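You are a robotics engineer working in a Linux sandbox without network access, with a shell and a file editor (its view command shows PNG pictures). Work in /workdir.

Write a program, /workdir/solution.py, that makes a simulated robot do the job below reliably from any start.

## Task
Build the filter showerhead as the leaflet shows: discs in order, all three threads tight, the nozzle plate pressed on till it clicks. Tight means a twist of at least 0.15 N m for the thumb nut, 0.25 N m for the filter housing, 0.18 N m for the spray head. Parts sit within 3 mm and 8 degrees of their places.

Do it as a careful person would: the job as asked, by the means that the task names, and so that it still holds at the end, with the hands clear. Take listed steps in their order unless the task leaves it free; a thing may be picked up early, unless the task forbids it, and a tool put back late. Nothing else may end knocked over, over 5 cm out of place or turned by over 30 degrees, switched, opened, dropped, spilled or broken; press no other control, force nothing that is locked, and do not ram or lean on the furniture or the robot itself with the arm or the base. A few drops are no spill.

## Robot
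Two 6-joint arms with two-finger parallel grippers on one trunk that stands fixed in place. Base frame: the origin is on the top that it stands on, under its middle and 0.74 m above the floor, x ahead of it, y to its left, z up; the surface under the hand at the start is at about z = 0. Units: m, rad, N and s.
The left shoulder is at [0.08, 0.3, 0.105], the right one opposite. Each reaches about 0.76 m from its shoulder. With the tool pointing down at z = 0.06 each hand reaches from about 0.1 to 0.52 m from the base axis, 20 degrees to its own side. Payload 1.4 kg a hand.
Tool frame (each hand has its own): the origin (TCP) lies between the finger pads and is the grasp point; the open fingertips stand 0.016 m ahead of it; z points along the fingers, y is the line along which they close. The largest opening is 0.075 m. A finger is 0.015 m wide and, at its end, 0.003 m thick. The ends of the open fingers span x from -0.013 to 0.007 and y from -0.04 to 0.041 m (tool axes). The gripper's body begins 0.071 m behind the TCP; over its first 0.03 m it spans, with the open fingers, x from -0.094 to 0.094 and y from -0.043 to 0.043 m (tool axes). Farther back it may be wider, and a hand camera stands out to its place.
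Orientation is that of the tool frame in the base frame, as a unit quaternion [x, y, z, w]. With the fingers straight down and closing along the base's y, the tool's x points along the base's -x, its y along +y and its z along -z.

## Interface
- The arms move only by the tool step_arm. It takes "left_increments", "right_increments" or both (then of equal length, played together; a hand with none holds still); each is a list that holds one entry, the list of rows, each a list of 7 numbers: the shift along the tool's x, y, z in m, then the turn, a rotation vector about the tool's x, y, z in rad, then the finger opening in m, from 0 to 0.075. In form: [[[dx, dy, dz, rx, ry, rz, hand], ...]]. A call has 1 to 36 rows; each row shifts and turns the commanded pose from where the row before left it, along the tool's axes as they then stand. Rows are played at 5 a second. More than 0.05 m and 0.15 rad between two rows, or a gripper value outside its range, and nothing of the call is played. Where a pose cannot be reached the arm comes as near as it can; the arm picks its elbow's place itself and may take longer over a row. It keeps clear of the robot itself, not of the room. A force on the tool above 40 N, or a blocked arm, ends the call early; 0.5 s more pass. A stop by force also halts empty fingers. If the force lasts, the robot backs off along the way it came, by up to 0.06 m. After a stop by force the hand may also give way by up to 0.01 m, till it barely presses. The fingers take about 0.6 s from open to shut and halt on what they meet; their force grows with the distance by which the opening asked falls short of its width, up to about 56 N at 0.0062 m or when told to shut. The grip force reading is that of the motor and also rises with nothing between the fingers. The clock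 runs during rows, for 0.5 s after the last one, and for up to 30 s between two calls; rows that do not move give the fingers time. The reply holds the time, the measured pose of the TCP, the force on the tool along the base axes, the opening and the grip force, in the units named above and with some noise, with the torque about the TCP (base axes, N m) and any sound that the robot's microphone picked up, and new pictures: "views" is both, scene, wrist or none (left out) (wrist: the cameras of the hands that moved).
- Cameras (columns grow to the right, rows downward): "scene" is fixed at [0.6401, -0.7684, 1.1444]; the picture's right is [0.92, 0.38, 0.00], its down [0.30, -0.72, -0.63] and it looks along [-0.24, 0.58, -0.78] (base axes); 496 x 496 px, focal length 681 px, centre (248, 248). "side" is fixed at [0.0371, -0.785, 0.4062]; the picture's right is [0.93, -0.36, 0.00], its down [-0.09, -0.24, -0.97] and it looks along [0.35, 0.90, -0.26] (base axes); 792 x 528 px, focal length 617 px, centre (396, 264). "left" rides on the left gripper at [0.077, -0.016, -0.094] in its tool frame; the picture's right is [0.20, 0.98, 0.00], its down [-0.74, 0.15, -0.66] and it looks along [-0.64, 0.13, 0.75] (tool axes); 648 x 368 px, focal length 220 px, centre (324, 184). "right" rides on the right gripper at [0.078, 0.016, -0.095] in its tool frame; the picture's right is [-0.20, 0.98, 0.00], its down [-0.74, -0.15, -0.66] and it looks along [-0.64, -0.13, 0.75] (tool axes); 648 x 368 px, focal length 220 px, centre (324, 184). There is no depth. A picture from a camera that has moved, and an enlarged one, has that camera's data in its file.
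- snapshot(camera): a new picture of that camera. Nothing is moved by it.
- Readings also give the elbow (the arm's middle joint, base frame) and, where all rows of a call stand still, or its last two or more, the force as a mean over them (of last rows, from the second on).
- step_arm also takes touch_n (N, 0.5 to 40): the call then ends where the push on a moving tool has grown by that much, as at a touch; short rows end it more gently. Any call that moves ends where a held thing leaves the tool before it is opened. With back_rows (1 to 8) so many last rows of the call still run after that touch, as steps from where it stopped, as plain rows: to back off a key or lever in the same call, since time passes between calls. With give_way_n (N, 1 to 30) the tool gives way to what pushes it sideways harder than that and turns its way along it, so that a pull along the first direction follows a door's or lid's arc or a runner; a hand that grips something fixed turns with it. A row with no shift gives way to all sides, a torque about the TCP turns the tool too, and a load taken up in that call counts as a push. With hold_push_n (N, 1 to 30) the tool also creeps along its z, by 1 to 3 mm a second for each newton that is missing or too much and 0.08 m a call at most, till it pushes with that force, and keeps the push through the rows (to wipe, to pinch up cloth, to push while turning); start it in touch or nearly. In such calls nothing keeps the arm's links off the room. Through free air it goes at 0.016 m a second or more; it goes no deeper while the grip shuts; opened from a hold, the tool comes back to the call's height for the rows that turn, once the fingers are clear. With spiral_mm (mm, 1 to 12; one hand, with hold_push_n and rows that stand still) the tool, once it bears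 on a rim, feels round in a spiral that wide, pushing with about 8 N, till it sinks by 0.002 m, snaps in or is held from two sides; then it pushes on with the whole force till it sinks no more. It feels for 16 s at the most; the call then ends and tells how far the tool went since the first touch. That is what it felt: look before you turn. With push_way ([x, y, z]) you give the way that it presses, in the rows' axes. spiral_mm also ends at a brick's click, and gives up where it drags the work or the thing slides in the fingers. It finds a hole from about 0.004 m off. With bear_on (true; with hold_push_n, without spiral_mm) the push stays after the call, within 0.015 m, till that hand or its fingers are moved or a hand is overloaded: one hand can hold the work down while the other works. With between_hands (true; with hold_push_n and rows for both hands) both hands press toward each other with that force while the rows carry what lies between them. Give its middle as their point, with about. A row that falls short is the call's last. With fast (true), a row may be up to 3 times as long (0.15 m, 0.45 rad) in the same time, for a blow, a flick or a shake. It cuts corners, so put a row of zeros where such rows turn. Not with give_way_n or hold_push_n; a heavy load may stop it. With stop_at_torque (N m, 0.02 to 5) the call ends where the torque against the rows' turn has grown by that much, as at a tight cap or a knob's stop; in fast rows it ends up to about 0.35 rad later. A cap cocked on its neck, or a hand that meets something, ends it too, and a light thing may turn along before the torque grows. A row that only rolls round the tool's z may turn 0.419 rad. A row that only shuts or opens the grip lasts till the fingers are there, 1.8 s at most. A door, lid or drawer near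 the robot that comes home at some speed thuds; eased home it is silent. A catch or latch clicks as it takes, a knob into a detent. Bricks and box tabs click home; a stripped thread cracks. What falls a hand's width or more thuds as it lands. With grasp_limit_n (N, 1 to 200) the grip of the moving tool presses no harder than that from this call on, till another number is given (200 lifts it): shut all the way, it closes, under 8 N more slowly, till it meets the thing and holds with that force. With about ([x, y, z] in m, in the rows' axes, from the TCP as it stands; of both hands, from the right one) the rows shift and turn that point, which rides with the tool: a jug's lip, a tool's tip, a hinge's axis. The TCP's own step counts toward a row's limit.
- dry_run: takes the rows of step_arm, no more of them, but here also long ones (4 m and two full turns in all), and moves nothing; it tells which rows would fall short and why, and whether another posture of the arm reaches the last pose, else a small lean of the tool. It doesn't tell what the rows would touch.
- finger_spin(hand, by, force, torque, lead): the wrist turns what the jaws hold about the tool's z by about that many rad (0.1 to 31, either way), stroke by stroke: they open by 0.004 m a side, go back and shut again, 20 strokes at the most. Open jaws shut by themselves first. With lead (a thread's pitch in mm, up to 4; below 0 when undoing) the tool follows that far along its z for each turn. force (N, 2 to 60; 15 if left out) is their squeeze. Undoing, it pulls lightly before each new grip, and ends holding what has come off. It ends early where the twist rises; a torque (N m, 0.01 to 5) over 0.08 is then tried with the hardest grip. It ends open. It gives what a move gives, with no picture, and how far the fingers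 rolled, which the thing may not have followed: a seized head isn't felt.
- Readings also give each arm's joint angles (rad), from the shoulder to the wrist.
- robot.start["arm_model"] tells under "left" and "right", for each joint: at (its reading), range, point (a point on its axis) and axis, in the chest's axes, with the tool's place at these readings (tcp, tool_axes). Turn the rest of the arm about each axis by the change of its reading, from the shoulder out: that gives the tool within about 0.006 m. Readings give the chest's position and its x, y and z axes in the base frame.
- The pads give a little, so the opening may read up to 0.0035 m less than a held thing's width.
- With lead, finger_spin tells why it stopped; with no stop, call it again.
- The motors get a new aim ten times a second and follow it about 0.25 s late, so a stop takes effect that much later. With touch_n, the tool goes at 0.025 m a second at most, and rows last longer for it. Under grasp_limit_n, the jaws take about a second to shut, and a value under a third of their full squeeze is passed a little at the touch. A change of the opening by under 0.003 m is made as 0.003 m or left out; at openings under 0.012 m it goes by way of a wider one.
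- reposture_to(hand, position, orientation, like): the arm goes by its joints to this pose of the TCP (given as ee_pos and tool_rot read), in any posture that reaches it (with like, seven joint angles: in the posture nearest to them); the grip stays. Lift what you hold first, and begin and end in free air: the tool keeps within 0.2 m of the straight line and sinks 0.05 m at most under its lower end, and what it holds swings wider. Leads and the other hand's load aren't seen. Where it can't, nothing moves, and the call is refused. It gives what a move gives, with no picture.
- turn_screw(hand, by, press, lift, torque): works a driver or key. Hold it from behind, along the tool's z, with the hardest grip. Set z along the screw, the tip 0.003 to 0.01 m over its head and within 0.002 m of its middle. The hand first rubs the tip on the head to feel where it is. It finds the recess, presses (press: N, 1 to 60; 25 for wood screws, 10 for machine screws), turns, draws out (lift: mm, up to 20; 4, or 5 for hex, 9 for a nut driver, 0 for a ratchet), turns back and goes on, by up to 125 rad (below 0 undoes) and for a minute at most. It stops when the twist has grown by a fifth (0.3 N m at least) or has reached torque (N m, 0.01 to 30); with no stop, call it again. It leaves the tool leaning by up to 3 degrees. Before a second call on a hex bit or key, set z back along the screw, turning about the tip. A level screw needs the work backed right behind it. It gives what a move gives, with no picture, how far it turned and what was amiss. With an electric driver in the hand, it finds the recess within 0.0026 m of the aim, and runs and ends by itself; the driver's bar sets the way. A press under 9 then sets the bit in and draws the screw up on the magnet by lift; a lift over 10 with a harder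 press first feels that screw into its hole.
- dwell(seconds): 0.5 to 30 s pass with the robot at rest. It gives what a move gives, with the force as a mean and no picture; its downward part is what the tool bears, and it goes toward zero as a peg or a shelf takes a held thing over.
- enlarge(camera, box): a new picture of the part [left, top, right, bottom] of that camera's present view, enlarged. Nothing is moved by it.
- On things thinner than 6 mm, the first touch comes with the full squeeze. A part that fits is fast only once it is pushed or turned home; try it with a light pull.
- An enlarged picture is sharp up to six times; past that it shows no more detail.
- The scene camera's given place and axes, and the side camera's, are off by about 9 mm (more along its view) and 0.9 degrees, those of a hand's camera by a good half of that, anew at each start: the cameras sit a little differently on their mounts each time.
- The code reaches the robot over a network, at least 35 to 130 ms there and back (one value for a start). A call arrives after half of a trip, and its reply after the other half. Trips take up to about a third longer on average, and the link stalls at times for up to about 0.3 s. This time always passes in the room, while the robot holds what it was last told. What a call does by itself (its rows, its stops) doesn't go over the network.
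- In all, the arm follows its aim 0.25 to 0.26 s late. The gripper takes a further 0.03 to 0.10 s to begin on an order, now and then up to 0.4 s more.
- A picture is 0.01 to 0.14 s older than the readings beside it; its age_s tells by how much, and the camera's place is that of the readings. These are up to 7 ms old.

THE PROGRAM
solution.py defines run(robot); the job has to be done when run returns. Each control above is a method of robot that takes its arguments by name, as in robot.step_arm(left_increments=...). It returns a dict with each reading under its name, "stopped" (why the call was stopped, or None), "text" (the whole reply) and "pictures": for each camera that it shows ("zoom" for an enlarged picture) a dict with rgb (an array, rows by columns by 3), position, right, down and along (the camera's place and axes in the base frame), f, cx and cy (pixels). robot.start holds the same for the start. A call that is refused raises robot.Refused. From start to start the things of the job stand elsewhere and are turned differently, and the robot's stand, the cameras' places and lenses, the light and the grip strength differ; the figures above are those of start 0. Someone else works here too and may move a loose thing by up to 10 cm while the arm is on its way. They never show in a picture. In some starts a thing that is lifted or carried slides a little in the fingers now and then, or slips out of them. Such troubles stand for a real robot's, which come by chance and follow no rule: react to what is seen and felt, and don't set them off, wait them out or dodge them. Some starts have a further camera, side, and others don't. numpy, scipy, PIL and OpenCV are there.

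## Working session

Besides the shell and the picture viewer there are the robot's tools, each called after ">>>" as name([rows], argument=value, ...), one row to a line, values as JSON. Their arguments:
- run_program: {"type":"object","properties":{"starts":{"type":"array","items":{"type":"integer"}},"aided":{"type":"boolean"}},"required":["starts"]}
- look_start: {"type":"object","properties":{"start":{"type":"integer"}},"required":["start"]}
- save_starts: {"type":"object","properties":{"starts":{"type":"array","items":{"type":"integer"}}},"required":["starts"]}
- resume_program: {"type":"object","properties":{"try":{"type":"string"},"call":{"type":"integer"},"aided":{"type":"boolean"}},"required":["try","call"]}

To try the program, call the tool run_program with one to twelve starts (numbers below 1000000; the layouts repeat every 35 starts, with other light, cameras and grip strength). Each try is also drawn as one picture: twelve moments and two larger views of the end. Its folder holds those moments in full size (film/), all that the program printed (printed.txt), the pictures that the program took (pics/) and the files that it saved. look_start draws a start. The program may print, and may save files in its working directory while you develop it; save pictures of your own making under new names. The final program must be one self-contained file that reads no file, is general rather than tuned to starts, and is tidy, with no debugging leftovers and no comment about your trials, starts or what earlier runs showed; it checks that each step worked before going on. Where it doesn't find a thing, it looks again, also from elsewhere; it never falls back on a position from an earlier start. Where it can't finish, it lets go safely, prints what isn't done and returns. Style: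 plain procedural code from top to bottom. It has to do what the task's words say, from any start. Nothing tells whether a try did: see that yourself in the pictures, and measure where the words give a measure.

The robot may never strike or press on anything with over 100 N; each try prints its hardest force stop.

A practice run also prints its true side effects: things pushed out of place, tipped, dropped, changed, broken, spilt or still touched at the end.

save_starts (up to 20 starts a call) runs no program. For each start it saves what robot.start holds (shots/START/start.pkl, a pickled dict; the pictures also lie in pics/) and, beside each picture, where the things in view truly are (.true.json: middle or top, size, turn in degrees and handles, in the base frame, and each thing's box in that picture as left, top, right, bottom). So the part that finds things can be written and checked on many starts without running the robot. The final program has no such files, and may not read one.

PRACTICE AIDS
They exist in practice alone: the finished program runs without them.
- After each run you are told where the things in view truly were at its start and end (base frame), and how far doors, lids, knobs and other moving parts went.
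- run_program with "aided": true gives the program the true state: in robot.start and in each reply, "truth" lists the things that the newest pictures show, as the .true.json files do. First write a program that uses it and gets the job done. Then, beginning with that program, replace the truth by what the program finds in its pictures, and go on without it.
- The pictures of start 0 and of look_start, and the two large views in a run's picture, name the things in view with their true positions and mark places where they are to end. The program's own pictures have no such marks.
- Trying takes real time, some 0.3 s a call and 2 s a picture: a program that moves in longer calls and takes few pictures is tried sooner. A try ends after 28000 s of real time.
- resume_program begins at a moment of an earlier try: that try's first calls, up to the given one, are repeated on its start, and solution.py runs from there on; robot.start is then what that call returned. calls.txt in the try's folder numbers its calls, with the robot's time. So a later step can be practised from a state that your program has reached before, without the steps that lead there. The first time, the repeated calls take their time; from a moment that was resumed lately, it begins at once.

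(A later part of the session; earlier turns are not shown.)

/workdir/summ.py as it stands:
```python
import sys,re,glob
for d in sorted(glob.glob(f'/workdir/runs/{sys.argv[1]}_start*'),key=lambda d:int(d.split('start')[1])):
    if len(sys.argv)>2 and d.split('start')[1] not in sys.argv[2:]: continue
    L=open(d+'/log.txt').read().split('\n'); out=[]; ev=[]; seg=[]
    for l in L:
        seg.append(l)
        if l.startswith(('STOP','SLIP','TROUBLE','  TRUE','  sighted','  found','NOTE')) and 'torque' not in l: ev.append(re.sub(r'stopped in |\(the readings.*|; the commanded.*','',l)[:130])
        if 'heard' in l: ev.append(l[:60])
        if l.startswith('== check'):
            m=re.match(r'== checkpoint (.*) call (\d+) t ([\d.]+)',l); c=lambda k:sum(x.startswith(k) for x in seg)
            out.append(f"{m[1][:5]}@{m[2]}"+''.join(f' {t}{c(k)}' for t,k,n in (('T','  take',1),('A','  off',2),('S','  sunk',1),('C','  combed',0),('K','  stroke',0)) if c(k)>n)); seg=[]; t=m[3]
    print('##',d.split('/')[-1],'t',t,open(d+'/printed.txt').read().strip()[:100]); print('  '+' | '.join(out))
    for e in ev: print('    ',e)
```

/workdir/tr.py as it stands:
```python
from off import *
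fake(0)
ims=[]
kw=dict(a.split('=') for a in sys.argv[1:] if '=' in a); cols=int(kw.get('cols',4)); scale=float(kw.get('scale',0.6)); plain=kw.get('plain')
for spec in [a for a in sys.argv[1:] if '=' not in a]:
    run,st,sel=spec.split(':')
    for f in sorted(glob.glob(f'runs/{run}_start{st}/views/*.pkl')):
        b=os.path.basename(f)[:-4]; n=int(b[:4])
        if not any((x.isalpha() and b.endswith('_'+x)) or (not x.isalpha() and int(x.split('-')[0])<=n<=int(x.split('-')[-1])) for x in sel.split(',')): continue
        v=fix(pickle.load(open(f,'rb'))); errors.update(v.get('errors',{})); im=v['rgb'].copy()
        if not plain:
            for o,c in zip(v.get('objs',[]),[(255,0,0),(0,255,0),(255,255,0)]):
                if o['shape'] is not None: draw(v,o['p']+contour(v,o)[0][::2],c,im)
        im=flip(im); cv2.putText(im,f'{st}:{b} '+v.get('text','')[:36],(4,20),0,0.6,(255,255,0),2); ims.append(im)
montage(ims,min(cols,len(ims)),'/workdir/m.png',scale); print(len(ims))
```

>>> run_program(starts=[1121,1128,1130,1144,1149,1150])

```text
start 1121: the program ran to its end; ended at 1962 s after 1161 calls; force stops 0; side effects: none; picture: runs/094_start1121/film.png
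truly, at the start (base frame, m): housing seal middle [0.24, -0.215, 0.02], turned -90.0 degrees; mesh screen middle [0.389, 0.05, 0.004], turned -146.0 degrees; copper filter disc middle [0.333, 0.194, 0.007], turned 17.0 degrees; calcium filter disc middle [0.428, 0.343, 0.007], turned 17.0 degrees; carbon filter disc middle [0.412, 0.167, 0.007], turned -112.0 degrees; clay filter disc middle [0.108, 0.07, 0.007], turned -76.0 degrees; zeolite filter disc middle [0.227, 0.227, 0.007], turned 176.0 degrees; mesh screen middle [0.449, -0.111, 0.004], turned 86.0 degrees; flow limiter middle [0.319, -0.216, 0.01], turned 46.0 degrees; rubber washer middle [0.24, -0.28, 0.02], turned -90.0 degrees; thumb nut middle [0.397, 0.246, 0.007], turned -84.0 degrees; filter housing middle [0.462, -0.464, 0.029], turned -77.0 degrees; spray head middle [0.443, -0.269, 0.031], turned 107.0 degrees; nozzle plate middle [0.15, -0.078, 0.007], turned -151.0 degrees; leaflet middle [0.589, 0.225, 0.133], turned -91.0 degrees; masking tape middle [0.63, -0.61, 0.013], turned -95.0 degrees
truly, at the end (base frame, m): housing seal middle [0.31, -0.051, 0.063], turned -16.0 degrees; mesh screen middle [0.311, -0.05, 0.078], turned -112.0 degrees; copper filter disc middle [0.31, -0.051, 0.088], turned -14.0 degrees; calcium filter disc middle [0.31, -0.051, 0.101], turned -43.0 degrees; carbon filter disc middle [0.311, -0.05, 0.114], turned -151.0 degrees; clay filter disc middle [0.31, -0.051, 0.127], turned 17.0 degrees; zeolite filter disc middle [0.31, -0.051, 0.14], turned 58.0 degrees; mesh screen middle [0.311, -0.05, 0.151], turned 96.0 degrees; flow limiter middle [0.31, -0.05, 0.195], turned 78.0 degrees; rubber washer middle [0.31, -0.05, 0.199], turned -138.0 degrees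; thumb nut middle [0.31, -0.05, 0.161], turned -129.0 degrees; filter housing middle [0.31, -0.05, 0.131], turned -137.0 degrees; spray head middle [0.31, -0.05, 0.214], turned 137.0 degrees; nozzle plate middle [0.31, -0.05, 0.243], turned -126.0 degrees; leaflet middle [0.589, 0.225, 0.133], turned -91.0 degrees

start 1128: the program ran to its end; ended at 2208 s after 1371 calls; force stops 0; side effects: none; picture: runs/094_start1128/film.png
truly, at the start (base frame, m): housing seal middle [0.221, 0.032, 0.02], turned -135.0 degrees; mesh screen middle [0.55, 0.181, 0.004], turned 110.0 degrees; copper filter disc middle [0.509, 0.107, 0.007], turned -24.0 degrees; calcium filter disc middle [0.291, 0.366, 0.007], turned -157.0 degrees; carbon filter disc middle [0.328, -0.007, 0.007], turned -65.0 degrees; clay filter disc middle [0.48, 0.224, 0.007], turned -45.0 degrees; zeolite filter disc middle [0.443, 0.005, 0.007], turned -59.0 degrees; mesh screen middle [0.658, 0.23, 0.004], turned 46.0 degrees; flow limiter middle [0.078, -0.013, 0.01], turned -9.0 degrees; rubber washer middle [0.178, -0.005, 0.016], turned -140.0 degrees; thumb nut middle [0.574, 0.45, 0.007], turned 56.0 degrees; filter housing middle [0.193, -0.145, 0.029], turned 7.0 degrees; spray head middle [0.397, -0.23, 0.031], turned -95.0 degrees; nozzle plate middle [0.534, -0.094, 0.007], turned 2.0 degrees; masking tape middle [0.226, -0.523, 0.013], turned -140.0 degrees; leaflet middle [0.752, 0.089, 0.133], turned -134.0 degrees
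truly, at the end (base frame, m): housing seal middle [0.396, 0.099, 0.063], turned 139.0 degrees; mesh screen middle [0.395, 0.099, 0.151], turned 78.0 degrees; copper filter disc middle [0.396, 0.098, 0.089], turned 34.0 degrees; calcium filter disc middle [0.396, 0.098, 0.101], turned 127.0 degrees; carbon filter disc middle [0.397, 0.099, 0.114], turned -123.0 degrees; clay filter disc middle [0.396, 0.099, 0.127], turned -73.0 degrees; zeolite filter disc middle [0.396, 0.098, 0.14], turned -66.0 degrees; mesh screen middle [0.396, 0.098, 0.078], turned 96.0 degrees; rubber washer middle [0.396, 0.099, 0.199], turned -102.0 degrees; thumb nut middle [0.396, 0.099, 0.161], turned -9.0 degrees; filter housing middle [0.396, 0.099, 0.131], turned -126.0 degrees; spray head middle [0.396, 0.099, 0.214], turned -77.0 degrees; nozzle plate middle [0.396, 0.099, 0.243], turned 3.0 degrees; masking tape middle [0.226, -0.523, 0.013], turned -140.0 degrees

start 1130: the program ran to its end; ended at 2180 s after 1273 calls; force stops 0; side effects: none; picture: runs/094_start1130/film.png
truly, at the start (base frame, m): housing seal middle [0.124, -0.004, 0.02], turned -135.0 degrees; mesh screen middle [0.393, 0.046, 0.004], turned -169.0 degrees; copper filter disc middle [0.545, 0.311, 0.007], turned -61.0 degrees; calcium filter disc middle [0.381, 0.14, 0.007], turned 137.0 degrees; carbon filter disc middle [0.311, 0.348, 0.007], turned -86.0 degrees; clay filter disc middle [0.276, 0.18, 0.007], turned 57.0 degrees; zeolite filter disc middle [0.245, 0.305, 0.007], turned 122.0 degrees; mesh screen middle [0.629, 0.184, 0.004], turned -158.0 degrees; flow limiter middle [0.183, 0.203, 0.01], turned -71.0 degrees; rubber washer middle [0.078, -0.049,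 0.02], turned -135.0 degrees; thumb nut middle [0.437, 0.165, 0.007], turned -60.0 degrees; filter housing middle [0.298, -0.256, 0.029], turned 57.0 degrees; spray head middle [0.297, -0.091, 0.031], turned -119.0 degrees; nozzle plate middle [0.112, 0.153, 0.007], turned 135.0 degrees; leaflet middle [0.669, 0.012, 0.133], turned -135.0 degrees; masking tape middle [0.12, -0.559, 0.013], turned -140.0 degrees
truly, at the end (base frame, m): housing seal middle [0.289, 0.064, 0.063], turned 158.0 degrees; mesh screen middle [0.291, 0.063, 0.151], turned 113.0 degrees; copper filter disc middle [0.29, 0.063, 0.088], turned -115.0 degrees; calcium filter disc middle [0.29, 0.063, 0.101], turned 136.0 degrees; carbon filter disc middle [0.29, 0.063, 0.114], turned -154.0 degrees; clay filter disc middle [0.29, 0.063, 0.127], turned 30.0 degrees; zeolite filter disc middle [0.29, 0.063, 0.14], turned 144.0 degrees; mesh screen middle [0.29, 0.063, 0.078], turned -132.0 degrees; flow limiter middle [0.29, 0.064, 0.195], turned -97.0 degrees; rubber washer middle [0.29, 0.064, 0.199], turned 125.0 degrees; thumb nut middle [0.29, 0.064, 0.161], turned -120.0 degrees; filter housing middle [0.29, 0.064, 0.131], turned -120.0 degrees; spray head middle [0.29, 0.064, 0.214], turned -111.0 degrees; nozzle plate middle [0.29, 0.064, 0.243], turned 69.0 degrees; masking tape middle [0.12, -0.559, 0.013], turned -140.0 degrees

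start 1144: the program ran to its end; ended at 2057 s after 1254 calls; force stops 0; side effects: none; picture: runs/094_start1144/film.png
truly, at the start (base frame, m): housing seal middle [0.19, 0.035, 0.02], turned -90.0 degrees; mesh screen middle [0.28, 0.528, 0.004], turned -72.0 degrees; copper filter disc middle [0.232, 0.347, 0.007], turned 153.0 degrees; calcium filter disc middle [0.25, 0.453, 0.007], turned 5.0 degrees; carbon filter disc middle [0.008, 0.486, 0.007], turned 44.0 degrees; clay filter disc middle [0.158, 0.595, 0.007], turned -16.0 degrees; zeolite filter disc middle [0.328, 0.227, 0.007], turned -65.0 degrees; mesh screen middle [0.114, 0.177, 0.004], turned -13.0 degrees; flow limiter middle [0.357, 0.045, 0.01], turned 87.0 degrees; rubber washer middle [0.182, -0.03, 0.016], turned -87.0 degrees; thumb nut middle [0.318, 0.392, 0.007], turned 164.0 degrees; filter housing middle [0.283, -0.132, 0.029], turned -109.0 degrees; spray head middle [0.319, 0.099, 0.031], turned 1.0 degrees; nozzle plate middle [0.417, 0.061, 0.007], turned -165.0 degrees; leaflet middle [0.503, 0.363, 0.133], turned -88.0 degrees; masking tape middle [0.58, -0.36, 0.013], turned -95.0 degrees
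truly, at the end (base frame, m): housing seal middle [0.259, 0.199, 0.063], turned -128.0 degrees; mesh screen middle [0.26, 0.199, 0.078], turned -118.0 degrees; copper filter disc middle [0.261, 0.2, 0.088], turned -180.0 degrees; calcium filter disc middle [0.261, 0.2, 0.101], turned -61.0 degrees; carbon filter disc middle [0.26, 0.2, 0.114], turned -151.0 degrees; clay filter disc middle [0.26, 0.199, 0.127], turned -113.0 degrees; zeolite filter disc middle [0.26, 0.199, 0.14], turned -38.0 degrees; mesh screen middle [0.261, 0.2, 0.151], turned -98.0 degrees; flow limiter middle [0.26, 0.2, 0.195], turned 35.0 degrees; rubber washer middle [0.26, 0.2, 0.198], turned 108.0 degrees; thumb nut middle [0.26, 0.2, 0.161], turned 112.0 degrees; filter housing middle [0.26, 0.2, 0.131], turned -116.0 degrees; spray head middle [0.26, 0.2, 0.214], turned -60.0 degrees; nozzle plate middle [0.26, 0.2, 0.243], turned 171.0 degrees; leaflet middle [0.503, 0.363, 0.133], turned -88.0 degrees; masking tape middle [0.58, -0.36, 0.013], turned -95.0 degrees

start 1149: the program ran to its end; ended at 2286 s after 1183 calls; force stops 0; side effects: none; picture: runs/094_start1149/film.png
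truly, at the start (base frame, m): housing seal middle [0.124, -0.004, 0.02], turned -135.0 degrees; mesh screen middle [0.47, 0.103, 0.004], turned -84.0 degrees; copper filter disc middle [0.309, 0.356, 0.007], turned 57.0 degrees; calcium filter disc middle [0.436, 0.242, 0.007], turned -130.0 degrees; carbon filter disc middle [0.378, 0.032, 0.007], turned 10.0 degrees; clay filter disc middle [0.208, 0.276, 0.007], turned 91.0 degrees; zeolite filter disc middle [0.139, 0.134, 0.007], turned 77.0 degrees; mesh screen middle [0.499, 0.303, 0.004], turned -77.0 degrees; flow limiter middle [0.063, 0.124, 0.01], turned -44.0 degrees; rubber washer middle [0.08, -0.046, 0.016], turned -144.0 degrees; thumb nut middle [0.507, 0.161, 0.007], turned -99.0 degrees; filter housing middle [0.219, -0.041, 0.029], turned -60.0 degrees; spray head middle [0.261, -0.125, 0.031], turned -86.0 degrees; nozzle plate middle [0.008, -0.12, 0.007], turned 11.0 degrees; leaflet middle [0.695, 0.052, 0.133], turned -132.0 degrees; masking tape middle [0.12, -0.559, 0.013], turned -140.0 degrees
truly, at the end (base frame, m): housing seal middle [0.29, 0.064, 0.063], turned -138.0 degrees; mesh screen middle [0.29, 0.063, 0.151], turned -124.0 degrees; copper filter disc middle [0.29, 0.063, 0.089], turned -5.0 degrees; calcium filter disc middle [0.29, 0.063, 0.101], turned -176.0 degrees; carbon filter disc middle [0.29, 0.063, 0.114], turned 20.0 degrees; clay filter disc middle [0.29, 0.063, 0.127], turned -3.0 degrees; zeolite filter disc middle [0.29, 0.063, 0.14], turned 158.0 degrees; mesh screen middle [0.29, 0.063, 0.078], turned -123.0 degrees; flow limiter middle [0.063, 0.124, 0.01], turned -44.0 degrees; rubber washer middle [0.08, -0.046, 0.016], turned -144.0 degrees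; thumb nut middle [0.29, 0.064, 0.161], turned -143.0 degrees; filter housing middle [0.431, -0.366, 0.028], turned 125.0 degrees; spray head middle [0.261, -0.125, 0.031], turned -86.0 degrees; nozzle plate middle [0.008, -0.12, 0.007], turned 11.0 degrees; masking tape middle [0.12, -0.559, 0.013], turned -140.0 degrees
A mishap: the housing slipped out of the fingers.
Stopped: the housing is nowhere to be seen. Not done: housing, flow limiter, washer, spray head, nozzle plate.

start 1150: the program ran to its end; ended at 2528 s after 1485 calls; force stops 0; side effects: none; picture: runs/094_start1150/film.png
truly, at the start (base frame, m): housing seal middle [0.159, 0.032, 0.02], turned -135.0 degrees; mesh screen middle [0.293, 0.21, 0.004], turned -25.0 degrees; copper filter disc middle [0.37, 0.361, 0.007], turned -130.0 degrees; calcium filter disc middle [0.382, 0.239, 0.007], turned -75.0 degrees; carbon filter disc middle [0.439, 0.095, 0.007], turned 133.0 degrees; clay filter disc middle [0.531, 0.192, 0.007], turned 29.0 degrees; zeolite filter disc middle [0.574, 0.413, 0.007], turned 98.0 degrees; mesh screen middle [0.481, 0.312, 0.004], turned 78.0 degrees; flow limiter middle [0.066, -0.037, 0.01], turned -120.0 degrees; rubber washer middle [0.107, -0.008, 0.016], turned -133.0 degrees; thumb nut middle [0.155, 0.151, 0.007], turned -165.0 degrees; filter housing middle [0.29, -0.169, 0.029], turned -101.0 degrees; spray head middle [0.373, 0.01, 0.031], turned -114.0 degrees; nozzle plate middle [0.232, -0.07, 0.007], turned 177.0 degrees; leaflet middle [0.687, 0.049, 0.133], turned -133.0 degrees; masking tape middle [0.156, -0.523, 0.013], turned -140.0 degrees
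truly, at the end (base frame, m): housing seal middle [0.325, 0.099, 0.063], turned -126.0 degrees; mesh screen middle [0.326, 0.098, 0.151], turned -54.0 degrees; copper filter disc middle [0.325, 0.099, 0.089], turned 176.0 degrees; calcium filter disc middle [0.326, 0.098, 0.101], turned -109.0 degrees; carbon filter disc middle [0.326, 0.099, 0.114], turned 122.0 degrees; clay filter disc middle [0.326, 0.098, 0.127], turned -4.0 degrees; zeolite filter disc middle [0.326, 0.099, 0.14], turned 39.0 degrees; mesh screen middle [0.325, 0.099, 0.078], turned 37.0 degrees; flow limiter middle [0.326, 0.099, 0.195], turned 140.0 degrees; rubber washer middle [0.325, 0.099, 0.199], turned 18.0 degrees; thumb nut middle [0.325, 0.099, 0.161], turned -86.0 degrees; filter housing middle [0.325, 0.099, 0.131], turned 155.0 degrees; spray head middle [0.325, 0.099, 0.214], turned -14.0 degrees; nozzle plate middle [0.325, 0.099, 0.243], turned -131.0 degrees; masking tape middle [0.156, -0.523, 0.013], turned -140.0 degrees
A mishap: the housing slipped out of the fingers.
The washer does not sit in its place yet.
```

```bash
cd /workdir; python summ.py 094 | cut -c1-420; grep mast runs/094*/log.txt; sed -n '/checkpoint housing/,/checkpoint flow/p' runs/094_start1128/log.txt | cut -c1-170; python tr.py 094:1149:again cols=6 scale=0.33
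```

```text
## 094_start1121 t 1962.4 
  surve@66 | seal@120 C1 | first@164 | coppe@245 T2 | calci@289 | carbo@347 | clay @397 | zeoli@445 | secon@491 | thumb@700 S3 K19 | housi@859 K11 | flow @903 | washe@960 C1 | spray@1092 K10 | nozzl@1161
       TEXT 1155 heard: snap
## 094_start1128 t 2207.5 
  surve@67 | seal@150 C2 | first@244 T3 | coppe@287 | calci@337 | carbo@420 T2 | clay @467 | zeoli@515 | secon@571 | thumb@781 S2 K17 | housi@929 K11 | flow @1061 T3 | washe@1157 T2 C1 | spray@1281 K10 | nozzl@1371 T2
       sighted 1.0 [412. 295.]
       sighted 0.41 [222.  99.]
       found 0.67 [414. 295.   4.] [0. 0. 1.]
       sighted 0.55 [ 66. -10.]
       found 0.68 [ 61. -11.  11.] [0. 0. 1.]
       TEXT 1365 heard: snap
## 094_start1130 t 2179.5 
  surve@66 | seal@242 C5 | first@314 T2 | coppe@361 | calci@407 | carbo@452 | clay @496 | zeoli@541 | secon@587 | thumb@786 S3 K15 | housi@942 K11 | flow @990 | washe@1084 C1 | spray@1214 K10 | nozzl@1273
       sighted 0.81 [590. 134.]
       sighted 0.52 [604. 112.]
       sighted 0.31 [548.  60.]
       found 0.51 [593. 131.   7.] [-0.13 -0.07  0.99]
       TEXT 1267 heard: snap
## 094_start1144 t 2057.1 
  surve@61 | seal@121 C1 | first@175 | coppe@227 | calci@278 | carbo@326 | clay @371 | zeoli@455 T2 | secon@539 T2 | thumb@729 K18 | housi@886 T2 S2 K9 | flow @955 T2 | washe@1043 T2 C1 | spray@1194 K11 | nozzl@1254
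       TEXT 1248 heard: snap
## 094_start1149 t 2285.6 A mishap: the housing slipped out of the fingers.
Stopped: the housing is nowhere to be seen. Not do
  surve@66 | seal@173 C3 | first@216 | coppe@265 | calci@309 | carbo@390 T2 | clay @435 | zeoli@480 | secon@529 | thumb@782 S3 K18 | stopp@1183 T4
     STOP 826 row 5 (right hand): the held thing left the tool
     TROUBLE the housing slipped out of the fingers
       sighted 0.64 [216. -81.]
       sighted 0.54 [ 211. -122.]
       sighted 0.45 [ 230. -417.]
       found 0.15 [219. -55.  31.] [ 0.86 -0.51 -0.  ]
       found 0.19 [ 237. -116.   68.] [-0.76  0.14  0.63]
       found 0.18 [ 236. -427.   65.] [-0.66  0.36  0.66]
       found 0.13 [ 368. -261.   64.] [-0.32  0.69  0.65]
       sighted 0.52 [211.  17.]
       sighted 0.46 [216.  44.]
       sighted 0.43 [292. -59.]
       found 0.17 [188.  24.  29.] [ 0.97  0.24 -0.01]
       found 0.23 [219.  50.  65.] [-0.67  0.35  0.65]
       found 0.12 [281. -40.  66.] [-0.01  0.    1.  ]
       sighted 0.55 [ 146. -536.]
       sighted 0.42 [204. -12.]
       sighted 0.41 [ 333. -353.]
       found 0.27 [ 129. -529.   65.] [-0.68  0.37  0.64]
       sighted 0.58 [ -41. -601.]
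       sighted 0.51 [ 100. -444.]
       sighted 0.48 [  77. -578.]
       found 0.2 [ -43. -615.   43.] [ 0.62 -0.71 -0.33]
       found 0.18 [ 112. -477.   68.] [0.17 0.76 0.63]
       found 0.17 [  77. -577.   55.] [-0.05 -0.77 -0.63]
       found 0.24 [ 123. -522.   65.] [-0.67  0.36  0.65]
       sighted 0.52 [201.   1.]
       sighted 0.5 [220.  42.]
       sighted 0.43 [286. -55.]
       found 0.29 [210.  -8.  33.] [-0.7  -0.71  0.06]
       sighted 0.71 [105.  62.]
       sighted 0.69 [338. 152.]
       sighted 0.62 [ 204. -187.]
       found 0.24 [110.  36.  71.] [0.42 0.65 0.63]
       found 0.18 [317. 128.  53.] [ 0.61 -0.46 -0.65]
       found 0.12 [ 224. -171.   65.] [-0.75 -0.11  0.65]
       found 0.18 [187.   8.  43.] [-0.94 -0.15 -0.32]
       sighted 0.5 [226.   6.]
       sighted 0.49 [214.  32.]
       sighted 0.43 [206. -50.]
       found 0.18 [211. -10.  31.] [-0.72 -0.7   0.03]
       found 0.14 [207.  36.  72.] [-0.53  0.56  0.64]
       found 0.21 [207. -70.  29.] [ 0.71 -0.71  0.  ]
       sighted 0.55 [ 149. -539.]
       sighted 0.43 [206. -12.]
       sighted 0.42 [101.  60.]
       found 0.22 [ 139. -530.   53.] [ 0.71 -0.27 -0.65]
       found 0.21 [235.  20.  64.] [-0.76 -0.15  0.64]
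       found 0.26 [116.  30.  55.] [-0.54 -0.58 -0.61]
       sighted 0.71 [  75. -490.]
       sighted 0.57 [279. -64.]
       sighted 0.53 [913. 284.]
       found 0.24 [ 101. -516.   70.] [-0.52  0.58  0.63]
       found 0.15 [267. -80.  76.] [-0.06  0.77  0.64]
## 094_start1150 t 2527.6 A mishap: the housing slipped out of the fingers.
The washer does not sit in its place yet.
  surve@67 | seal@130 C1 | first@176 | coppe@221 | calci@271 | carbo@323 | clay @370 | zeoli@419 | secon@466 | thumb@687 S2 K18 | housi@978 T4 K12 | flow @1027 | washe@1233 T5 S2 C1 | spray@1423 T3 K10 | nozzl@1485
     STOP 739 row 13 (right hand): the held thing left the tool
       TEXT 739 heard: thud
     TROUBLE the housing slipped out of the fingers
       sighted 0.68 [492.  26.]
       sighted 0.62 [282. -63.]
       sighted 0.61 [305. -81.]
       found 0.25 [501.  64.  52.] [ 0.17  0.75 -0.64]
       found 0.2 [267. -81.  54.] [-0.75 -0.13 -0.65]
       found 0.22 [323. -61.  67.] [-0.53 -0.58  0.62]
       found 0.19 [ 480. -153.   49.] [-0.93 -0.13  0.34]
       sighted 0.94 [519.  65.]
       sighted 0.6 [421. 113.]
       sighted 0.59 [546. 110.]
       found 0.5 [513.  66.  30.] [ 0.28 -0.96  0.01]
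       TEXT 1094 heard: thud
       sighted 0.49 [148.  49.]
       found 0.32 [161.  35.  24.] [-0.49 -0.63  0.61]
       sighted 0.56 [253. -45.]
       sighted 0.29 [ 263. -104.]
       found 0.68 [254. -42.   9.] [0.2  0.69 0.7 ]
       sighted 0.68 [507.  56.]
       sighted 0.65 [532.  83.]
       sighted 0.59 [490.  24.]
       found 0.13 [480.  34.  24.] [ 0.65 -0.7   0.29]
       found 0.09 [493.  62.  31.] [0. 0. 1.]
       found 0.23 [517.   0.  40.] [-0.05 -0.94 -0.34]
       found 0.66 [368.  -2.  24.] [-0.29 -0.91  0.3 ]
       TEXT 1479 heard: snap
runs/094_start1121/log.txt:mast [-0.0133  0.      0.01    0.05  ]
runs/094_start1128/log.txt:mast [-0.016   0.0053  0.01    0.05  ]
runs/094_start1130/log.txt:mast [-0.0133  0.0053  0.01    0.05  ]
runs/094_start1144/log.txt:mast [0.0027 0.0053 0.01   0.05  ]
runs/094_start1149/log.txt:mast [0.0053 0.0027 0.01   0.05  ]
runs/094_start1150/log.txt:mast [0.0053 0.     0.01   0.05  ]
== checkpoint housing call 929 t 1538.8 cpu 136 MB 537 wall 46357
flow limiter right 4.81 shift (np.float64(0.6974293351616806), 'right')
  take [-20. -30.] [61. -9.  0.] [0. 0. 1.]
  look 932 flow limiter 0.87 [-0.3  0.7  1.3] [0. 0. 1.]
  TEXT 933 right hand out of reach, approached as far as the arm can: row 5 (row 5: the arm would meet the robot's body; short by 0.008 m and 0.0 rad)
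  TEXT 936 right hand out of reach, approached as far as the arm can: row 1 (row 1: the arm would meet the robot's body; short by 0.006 m and 0.017 rad)
  TEXT 939 right hand out of reach, approached as far as the arm can: row 2 (row 2: the arm would meet the robot's body; short by 0.003 m and 0.0 rad)
  TEXT 942 right hand out of reach, approached as far as the arm can: row 3 (row 3: the arm would meet the robot's body; short by 0.003 m and 0.0 rad)
  TEXT 945 right hand out of reach, approached as far as the arm can: row 2 (row 2: the arm would meet the robot's body; short by 0.003 m and 0.0 rad)
  TEXT 948 right hand out of reach, approached as far as the arm can: row 2 (row 2: the arm would meet the robot's body; short by 0.003 m and 0.0 rad)
  look 951 flow limiter 0.87 [0.6 0.6 0.2] [0. 0. 1.]
  TEXT 952 right hand out of reach, approached as far as the arm can: row 1 (row 1: the arm would meet the robot's body; short by 0.007 m and 0.017 rad)
  at [ 0.6  0.4 27.7]
  grip n964 F [0.1 0.5 0.4] w 0.0 g 8.4
  sighted 0.55 [ 66. -10.]
  found 0.68 [ 61. -11.  11.] [0. 0. 1.]
flow limiter None inf shift (np.float64(0.8960286576684144), 'left')
  take [-20.   6.] [ 61. -11.   1.] [0. 0. 1.]
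  look 982 flow limiter 0.86 [1.2 1.6 0.6] [0. 0. 1.]
  look 985 flow limiter 0.90 [ 1.6 -0.4 -0.6] [0. 0. 1.]
  at [0.  0.2 0. ]
  grip n1000 F [-0.2  1.  -0.6] w 0.0123 g 5.9
flow limiter left 0.02 shift (inf,)
  take [42. 42.] [320. 360.   0.] [0. 0. 1.]
  look 1024 flow limiter 0.79 [-1.6 -1.3  1.6] [0. 0. 1.]
  look 1027 flow limiter 0.84 [ 1.3 -0.7  0. ] [0. 0. 1.]
  at [ 0.5 -0.6 -0.8]
  grip n1035 F [-1.1 -0.5  0.8] w 0.0121 g 11.9
  tower 1042 left 0.59 [ -0.3   0.8 202.6] [0.5 0.1] [-0.5 -0.2 -0.1]
  tower 1043 right 0.33 [  1.4  -0.2 201.8] [-2.2 -0.6] [-3.7 -1.6 -0.2]
  off [ 1.4  0.1 -1.6] [-1.   0.7]
  sunk [  0.3  -0.  190.2] n1049 F [1.  0.1 1.2] w 0.0121 g 10.9
  landed [  0.2  -0.2 188.1] n1058 F [-0.9  0.2  4.6] w 0.0121 g 11.5
  tower 1061 right 0.67 [  0.3   0.4 185.8] [0.3 0. ] [-3.6 -1.5 -0.2]
== checkpoint flow limiter call 1061 t 1717.4 cpu 147 MB 537 wall 46485
50
```

View /workdir/runs/094_start1149/film.png

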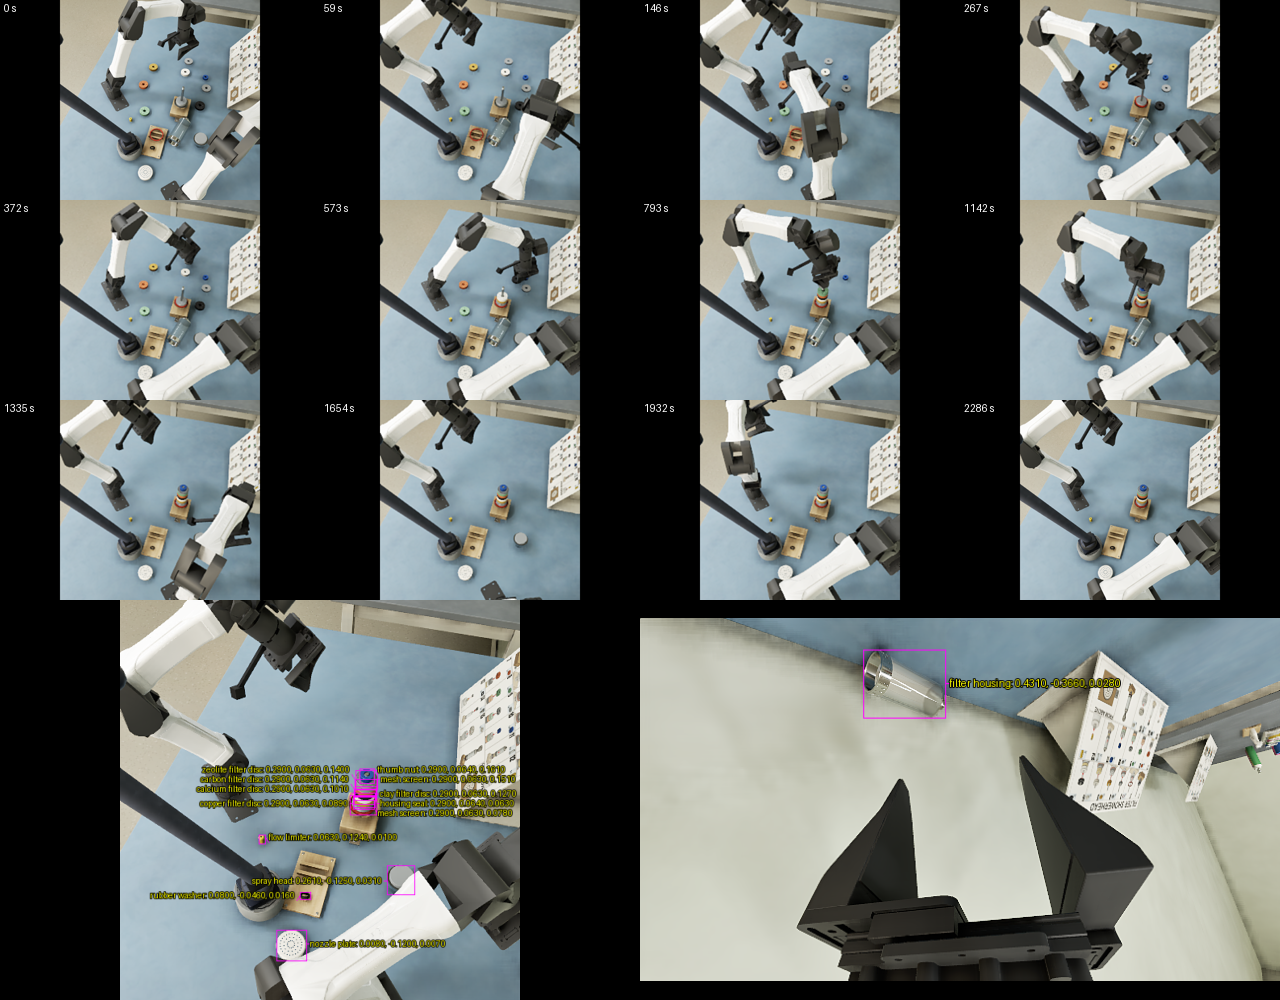

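```bash
cd /workdir && for d in 094_start1149 094_start1150 089_start1102 089_start1117 084_start1052; do echo "## $d"; sed -n '/checkpoint thumb/,/sighted/p' runs/$d/log.txt | cut -c1-200 | head -24; done; grep -h "TROUBLE.*slipped" runs/0[789]*/log.txt | sort | uniq -c; ls -d runs/0[789]* | wc -l
```

```text
## 094_start1149
== checkpoint thumb nut call 782 t 1263.3 cpu 128 MB 518 wall 46201
housing None inf shift (np.float64(0.4993459870141195), 'right')
  take [130.   0.] [168. -68.  27.] [0.87 0.5  0.02]
  look 785 housing 0.55 [0.1 0.4 1.8] [0.86 0.51 0.01]
  look 789 housing 0.66 [ 1.7 -0.2  0.6] [0.87 0.5  0.01]
  at [-0.5  1.1 -0.1]
  grip n797 F [-0.9 -0.4  0.7] w 0.0568 g 54.1
housing right 0.17 shift (inf,)
  take [90.  0.] [ 303. -293.   29.] [0.87 0.5  0.  ]
  look 815 housing 0.60 [-0.6 -0.9  0.7] [ 0.86  0.5  -0.  ]
  look 817 housing 0.68 [-0.5  0.1  1. ] [ 0.87  0.5  -0.01]
  at [-0.1  0.2  0.2]
  grip n824 F [-1.1 -0.5  0.8] w 0.0564 g 53.5
STOP 826 stopped in row 5 (right hand): the held thing left the tool; the commanded pose is now the measured one
TROUBLE the housing slipped out of the fingers
  sighted 0.64 [216. -81.]
## 094_start1150
== checkpoint thumb nut call 687 t 1114.1 cpu 124 MB 530 wall 46084
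housing None inf shift (np.float64(0.5517941080051014), 'right')
  take [-50.   0.] [ 339. -123.   28.] [-0.65 -0.76  0.  ]
  look 690 housing 0.50 [0.7 0.7 0.6] [-0.65 -0.76  0.01]
  look 693 housing 0.56 [-1.  -1.7  1.7] [-0.66 -0.75  0.  ]
  at [0.4 0.1 0.3]
  grip n701 F [0.3 0.  0.1] w 0.0571 g 52.2
housing right 0.11 shift (inf,)
  take [  66. -180.] [ 393. -337.   29.] [-0.5   0.87  0.  ]
  look 720 housing 0.52 [-5.6 -5.7  0.2] [-0.51  0.86  0.01]
  look 724 housing 0.59 [ 0.5 -1.1  2.1] [-0.51  0.86 -0.01]
  at [-1.1 -0.6  0.2]
  grip n737 F [0.6 0.5 1.2] w 0.0566 g 51.7
STOP 739 stopped in row 13 (right hand): the held thing left the tool; the commanded pose is now the measured one
  TEXT 739 heard: thud
TROUBLE the housing slipped out of the fingers
  sighted 0.68 [492.  26.]
## 089_start1102
== checkpoint thumb nut call 810 t 1292.4 cpu 146 MB 515 wall 40368
housing right 2.36 shift (np.float64(0.9065887133385405), 'right')
  take [-60.   0.] [ 612. -239.   29.] [-0.75  0.66 -0.01]
  look 813 housing 0.46 [-2.2  3.9  0.8] [-0.76  0.65  0.01]
  look 816 housing 0.55 [-0.5 -0.3 -0.8] [-0.76  0.65  0.01]
  at [ 0.3  0.2 -1.1]
  grip n830 F [ 0.5 -0.2  1. ] w 0.0571 g 57.7
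STOP 831 stopped in row 6 (right hand): the held thing left the tool; the commanded pose is now the measured one
TROUBLE the housing slipped out of the fingers
  sighted 0.99 [ 567. -202.]
## 089_start1117
== checkpoint thumb nut call 732 t 1197.6 cpu 132 MB 531 wall 40383
housing left 1.13 shift (np.float64(0.19720998761898256), 'left')
  take [110.   0.] [462. 200.  29.] [ 0.25 -0.97 -0.  ]
  look 735 housing 0.23 [ 3.7  7.2 -2.3] [ 0.3  -0.95 -0.07]
  sighted 0.98 [514.  72.]
## 084_start1052
== checkpoint thumb nut call 966 t 1570.3 cpu 153 MB 524 wall 35501
housing None inf shift (np.float64(0.14009412793908507), 'right')
  take [120.   0.] [ 509. -354.   29.] [ 0.73 -0.69  0.01]
  look 969 housing 0.56 [ 0.3 -0.   0.2] [ 0.72 -0.7   0.01]
  look 972 housing 0.50 [ 0.5 -0.5 -0.1] [ 0.72 -0.7   0.01]
  at [-1.4  0.3  0.2]
  grip n978 F [-1.2 -0.7  0.1] w 0.0573 g 60.0
housing left 0.1 shift (inf,)
  take [66.  0.] [247. 103.  29.] [0.5  0.87 0.  ]
  look 1000 housing 0.55 [-0.1  4.8 -0.3] [0.49 0.87 0.01]
  look 1002 housing 0.63 [0.8 0.5 1.6] [ 0.49  0.87 -0.  ]
  at [ 0.3  0.2 -0.2]
  grip n1011 F [-0.7  0.6  1. ] w 0.0563 g 60.0
STOP 1013 stopped in row 10 (left hand): the held thing left the tool; the commanded pose is now the measured one
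  TEXT 1013 heard: thud
TROUBLE the housing slipped out of the fingers
  TRUE housing [548 174  53] tilt 130 yaw 46.0 size [0.058, 0.058, 0.131]
  sighted 0.65 [505. 125.]
      3 TROUBLE the calcium disc slipped out of the fingers
      1 TROUBLE the carbon disc slipped out of the fingers
      3 TROUBLE the clay disc slipped out of the fingers
      3 TROUBLE the copper disc slipped out of the fingers
      1 TROUBLE the flow limiter slipped out of the fingers
     10 TROUBLE the housing slipped out of the fingers
      2 TROUBLE the nozzle plate slipped out of the fingers
      2 TROUBLE the seal slipped out of the fingers
      3 TROUBLE the spray head slipped out of the fingers
      2 TROUBLE the thumb nut slipped out of the fingers
     12 TROUBLE the washer slipped out of the fingers
      2 TROUBLE the zeolite disc slipped out of the fingers
84
```

```bash
cd /workdir && cat src/h_find.py
```

```text
# ---------------------------------------------------------------- finding things by their colours

def hoop(radius, z, count=12):
    angle = np.linspace(0, 2 * np.pi, count, endpoint=False) + 100 * radius
    return np.c_[radius * np.cos(angle), radius * np.sin(angle), np.full(count, z)] / 1000


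def dots(xs, ys, z):
    return np.array([(x, y, z) for x in xs for y in ys]) / 1000


def fringe(x, y, z):
    return np.vstack([dots((-x, x), (-0.7 * y, 0, 0.7 * y), z), dots((-0.8 * x, -0.3 * x, 0.3 * x, 0.8 * x), (-y, y), z)])


def patch(colour, radius, z, hole=True):
    """The marks of a round patch: its colour inside the rim, not outside or in its hole, and table around it."""
    return [(np.vstack([hoop(0.6 * radius, z, 6), hoop(0.85 * radius, z)]), colour, 0.8 if hole else 0.5),
            (hoop(1.2 * radius + 2, z), colour, -0.8), (hoop(2, z - 2, 3), colour, -0.3 if hole else 0.3),
            (hoop(1.2 * radius + 12, 0, 8), "table", 0.2)]


def rim(colour, radius, z, hole=True):
    """The marks of a round thing where bright light washes out the colours."""
    return [(hoop(radius, z, 16), "edge", 0.7), (hoop(1.2 * radius + 8, z), "edge", -0.9), (hoop(0.6 * radius, z, 6), colour, 0.3),
            (hoop(1.5, z, 3), "thin", 0.4 if hole else -0.4), (hoop(0.6 * radius, z, 6), "thin", -0.4 * hole)]


# What each kind of thing shows as it lies about: points (mm), their colour and their weight.
MARKS = {
    "pale": patch("pale", 23, 10), "copper": patch("yellow", 23, 13), "carbon": patch("black", 23, 13),
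    "clay": patch("orange", 23, 13), "zeolite": patch("green", 23, 13), "nut": patch("blue", 14, 11),
    "plate": patch("pale", 29, 13, False), "head": patch("pale", 25, 62, False),
    "pale rim": rim("pale", 23, 9), "carbon rim": rim("black", 23, 13),
    "plate rim": rim("pale", 29, 8, False), "head rim": rim("pale", 27, 57, False),
    "chrome": [(np.vstack([hoop(8, 30, 6), hoop(18, 27)]), "odd", 0.7), (np.vstack([hoop(8, 30, 6), hoop(18, 27)]), "edge", 0.7),
               (hoop(50, 20), "odd", -0.7), (hoop(50, 20), "edge", -0.7)],
    "limiter": [(hoop(3, 14, 6), "yellow", 0.8), (hoop(13, 12, 6), "yellow", -1), (hoop(16, 5, 6), "table", 0.2)],
    "seal": [(hoop(27.5, 20, 24), "red", 1.3), (hoop(20, 20), "red", -1)],
    "washer": [(hoop(8.7, 20), "thin", 1.2), (hoop(15, 20), "thin", -1), (hoop(19, 20), "black", -1)],
    "board": [(fringe(64, 34, 8), "wood", 0.25), (fringe(77, 47, 8), "wood", -0.25), (fringe(70, 40, 8), "edge", 0.2),
              (fringe(64, 34, 8), "table", -0.3), (fringe(77, 47, 8), "table", 0.25),
              (np.vstack([hoop(radius, 20) for radius in (20, 27, 34)]) - [0.024, 0, 0], "red", 1.2)],
    "block": [(fringe(46, 36, 28), "wood", 0.5), (hoop(17, 74), "pale", 0.3),
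              (np.vstack([fringe(47, 37, 15), dots((-65, -57, 57, 65), (-6, 6), 2)]), "table", -0.5),
              (np.vstack([dots((-63, 63), (-32, -22, 22, 32), 0), dots((-40, -15, 15, 40), (-52, 52), 10)]), "table", 0.7)],
    "housing": [(dots((-35, -15, 5, 25, 40), (-29, 29), 29), "edge", 0.5),
                (np.vstack([dots((-65, -48, 50), (-20, 20), 50), dots((-65, -48, 50), (0,), 58)]), "edge", 0.4),
                (np.vstack([dots((-61, -53, 49), (-14, 0, 14), 55), dots((58,), (0,), 36)]), "table", -0.7),
                (np.vstack([dots((-50, -20, 10, 40), (-43, 43), 29), dots((-15, 0, 15), (-10, 10), 40)]), "edge", -0.5),
                (np.vstack([dots((-50, -20, 10, 40), (-45, 45), 29), dots((63,), (-24, 24), 29)]), "table", 0.7)],
    "leaflet": [(np.vstack([dots(range(-195, 200, 39), (-95 + z / 2,), z) for z in (20, 100, 200)]), "pale", 0.3),
                (np.vstack([dots(range(-175, 180, 25), (-95 + z / 2,), z) for z in (45, 110, 175)]), "edge", 0.6),
                (dots(range(-195, 200, 39), (-115,), 0), "table", 0.3), (dots((-225, 225), (-95, -80, -65), 0), "table", 0.3)],
}
# The places behind the arms' feet and the mast, where the hands' cameras see only the robot.
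BLIND = [post((-0.09, y), 0.02, 1, (0.08, 0.05)) for y in (-0.3, 0, 0.3)]


def tipped(poses):
    """The axes of poses given as x, y, z, a tilt about x and y, and a turn about z."""
    return rot(poses[..., 3:] * [1, 1, 0]) @ turn(2, poses[..., 5])


def likeness(kind, views, poses):
    """How well a kind of thing at each of these poses explains the views; about 1 at best."""
    if len(poses) > 5000:
        return np.concatenate([likeness(kind, views, some) for some in np.array_split(poses, len(poses) // 5000 + 1)])
    score, axes = 0, np.swapaxes(tipped(poses), 1, 2)
    for points, colour, weight in MARKS[kind]:
        score = score + weight * share(views, colour, poses[:, None, :3] + points @ axes).mean(-1)
    return score


def improve(score, best, spread, count=150):
    """The pose near these that scores best, and its score, by ever closer trials."""
    dice = np.random.RandomState(0)
    for shrink in 0.7 ** np.arange(7):
        poses = np.vstack([best, best[dice.randint(len(best), size=count)] + shrink * dice.randn(count, 6) * spread])
        scores = score(poses)
        best = poses[np.argsort(-scores)[:count // 20]]
    return best[0], scores.max()


def ground(places):
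    """The height of what a thing would lie on at these places."""
    rests = np.array(things["board"]["posts"] + things["stand"]["posts"][:2])
    return ((beside(places, rests) < 0.003) * rests[:, 3]).max(-1)


def candidates(kind, views, middle, reach, posts, drop=None, earlier=()):
    """The likeliest poses for a kind of thing within reach of a point, clear of the posts.

    A fallen thing's marks have dropped, and what showed such marks in earlier views counts against them."""
    size = norm(MARKS[kind][0][0][:, :2]).max()
    step, turns = np.clip(size / 4, 0.003, 0.04), 24 if size > 0.04 else 1
    places = np.stack(np.meshgrid(*[np.arange(-reach, reach, step)] * 2), -1).reshape(-1, 2)
    places = places[norm(places) < reach] + middle[:2]
    places = places[beside(places, np.vstack([posts, BLIND])).min(1) > min(size / 2, 0.015)]
    if not len(places):
        return []
    places = np.c_[places, np.zeros(len(places)) if drop is None else ground(places) - drop]
    poses = np.vstack([np.c_[places, np.tile([0, 0, yaw], (len(places), 1))] for yaw in np.arange(turns) * 2 * np.pi / turns])

    def score(poses):
        scores = likeness(kind, views, poses)
        if earlier and scores.max() > 0.15:
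            scores[scores > 0.15] -= 0.7 * np.maximum(likeness(kind, earlier, poses[scores > 0.15]) - 0.15, 0)
        return scores

    scores, found = score(poses), []
    for _ in range(min(12 if kind in ("housing", "block") else 3, len(poses))):
        best = poses[scores.argmax()]
        scores[(norm(poses[:, :2] - best[:2]) < 0.03) & (np.cos(poses[:, 5] - best[5]) > 0.7)] = -9
        found.append(improve(score, best[None], [step / 2, step / 2, 0, 0, 0, 0.15 * (turns > 1)]))
    return found
```

```bash
cd /workdir && ls runs/094_start1149/pics | grep png | wc -l; ls runs/094_start1149/pics | grep png | sort -n | tail -150 | tr '\n' ' ' | sed 's/.png//g'; grep -n "snapshot" runs/094_start1149/calls.txt | sed -n '27,45p' | tr '\n' ' '; cat t_u.py | head -40
```

```text
246
894_zoom 896_zoom 899_zoom 901_zoom 904_zoom 906_zoom 910_left 912_left 914_left 916_left 918_left 920_left 922_left 924_left 927_right 929_right 931_right 933_right 935_right 937_right 939_right 941_right 944_zoom 947_zoom 950_zoom 952_zoom 955_zoom 957_zoom 960_left 962_left 964_left 966_left 968_left 970_left 972_left 974_left 977_right 980_right 982_right 984_right 986_right 988_right 990_right 992_right 995_zoom 997_zoom 1001_zoom 1004_zoom 1006_zoom 1010_zoom 1012_zoom 1015_zoom 1017_zoom 1020_zoom 1022_zoom 1025_zoom 1027_zoom 1030_left 1032_left 1034_left 1036_left 1039_left 1041_left 1043_left 1045_left 1048_right 1050_right 1052_right 1054_right 1056_right 1058_right 1060_right 1062_right 1065_zoom 1067_zoom 1071_zoom 1074_zoom 1077_zoom 1081_zoom 1083_zoom 1086_zoom 1088_zoom 1091_zoom 1093_zoom 1096_zoom 1098_zoom 1101_left 1103_left 1105_left 1107_left 1110_left 1112_left 1114_left 1116_left 1119_right 1121_right 1123_right 1125_right 1127_right 1129_right 1131_right 1133_right 1136_zoom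 1138_zoom 1141_zoom 1143_zoom 1146_zoom 1149_zoom 1152_left 1154_left 1156_left 1158_left 1160_left 1162_left 1164_left 1166_left 1169_right 1171_right 1173_right 1175_right 1177_right 1179_right 1181_right 1183_right 1186_zoom 1188_zoom 1191_zoom 1194_zoom 1197_zoom 1199_zoom 1202_left 1204_left 1206_left 1208_left 1210_left 1212_left 1214_left 1216_left 1219_right 1221_right 1223_right 1225_right 1227_right 1229_right 1231_right 1233_right 1236_zoom 1239_zoom 1242_zoom 1244_zoom 857:857 1408.5 s snapshot 859:859 1411.3 s snapshot 861:861 1413.4 s snapshot 863:863 1415.6 s snapshot 865:865 1418.6 s snapshot 867:867 1422.1 s snapshot 869:869 1426.3 s snapshot 871:871 1430.5 s snapshot 874:874 1438.2 s snapshot 876:876 1441.1 s snapshot 878:878 1443.1 s snapshot 880:880 1446.4 s snapshot 882:882 1449.4 s snapshot 884:884 1452.8 s snapshot 886:886 1457.1 s snapshot 888:888 1461.3 s snapshot 906:906 1534.0 s snapshot 908:908 1536.8 s snapshot 910:910 1538.9 s snapshot from off import *
import off
ims=[]
for a in sys.argv[1:]:
    d,x,y=a.split(':'); V=picviews(d,16); calibrate_roughly(V); p=np.array([int(x),int(y),13])/1000
    vs=sorted([v for v in V if inside(v,project(v,np.array([p])),10).all()],key=lambda v:norm(v['p']-p))[:12]
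    row=[cv2.putText(top(v,p,p[2],0.06,0.0005),v['hand'][0]+'%d'%(norm(v['p']-p)*100),(4,20),0,0.6,(255,255,0),2) for v in vs]
    ims+=row+[np.zeros_like(row[0])]*(-len(row)%6)
montage(ims,6,'m.png',1)
```

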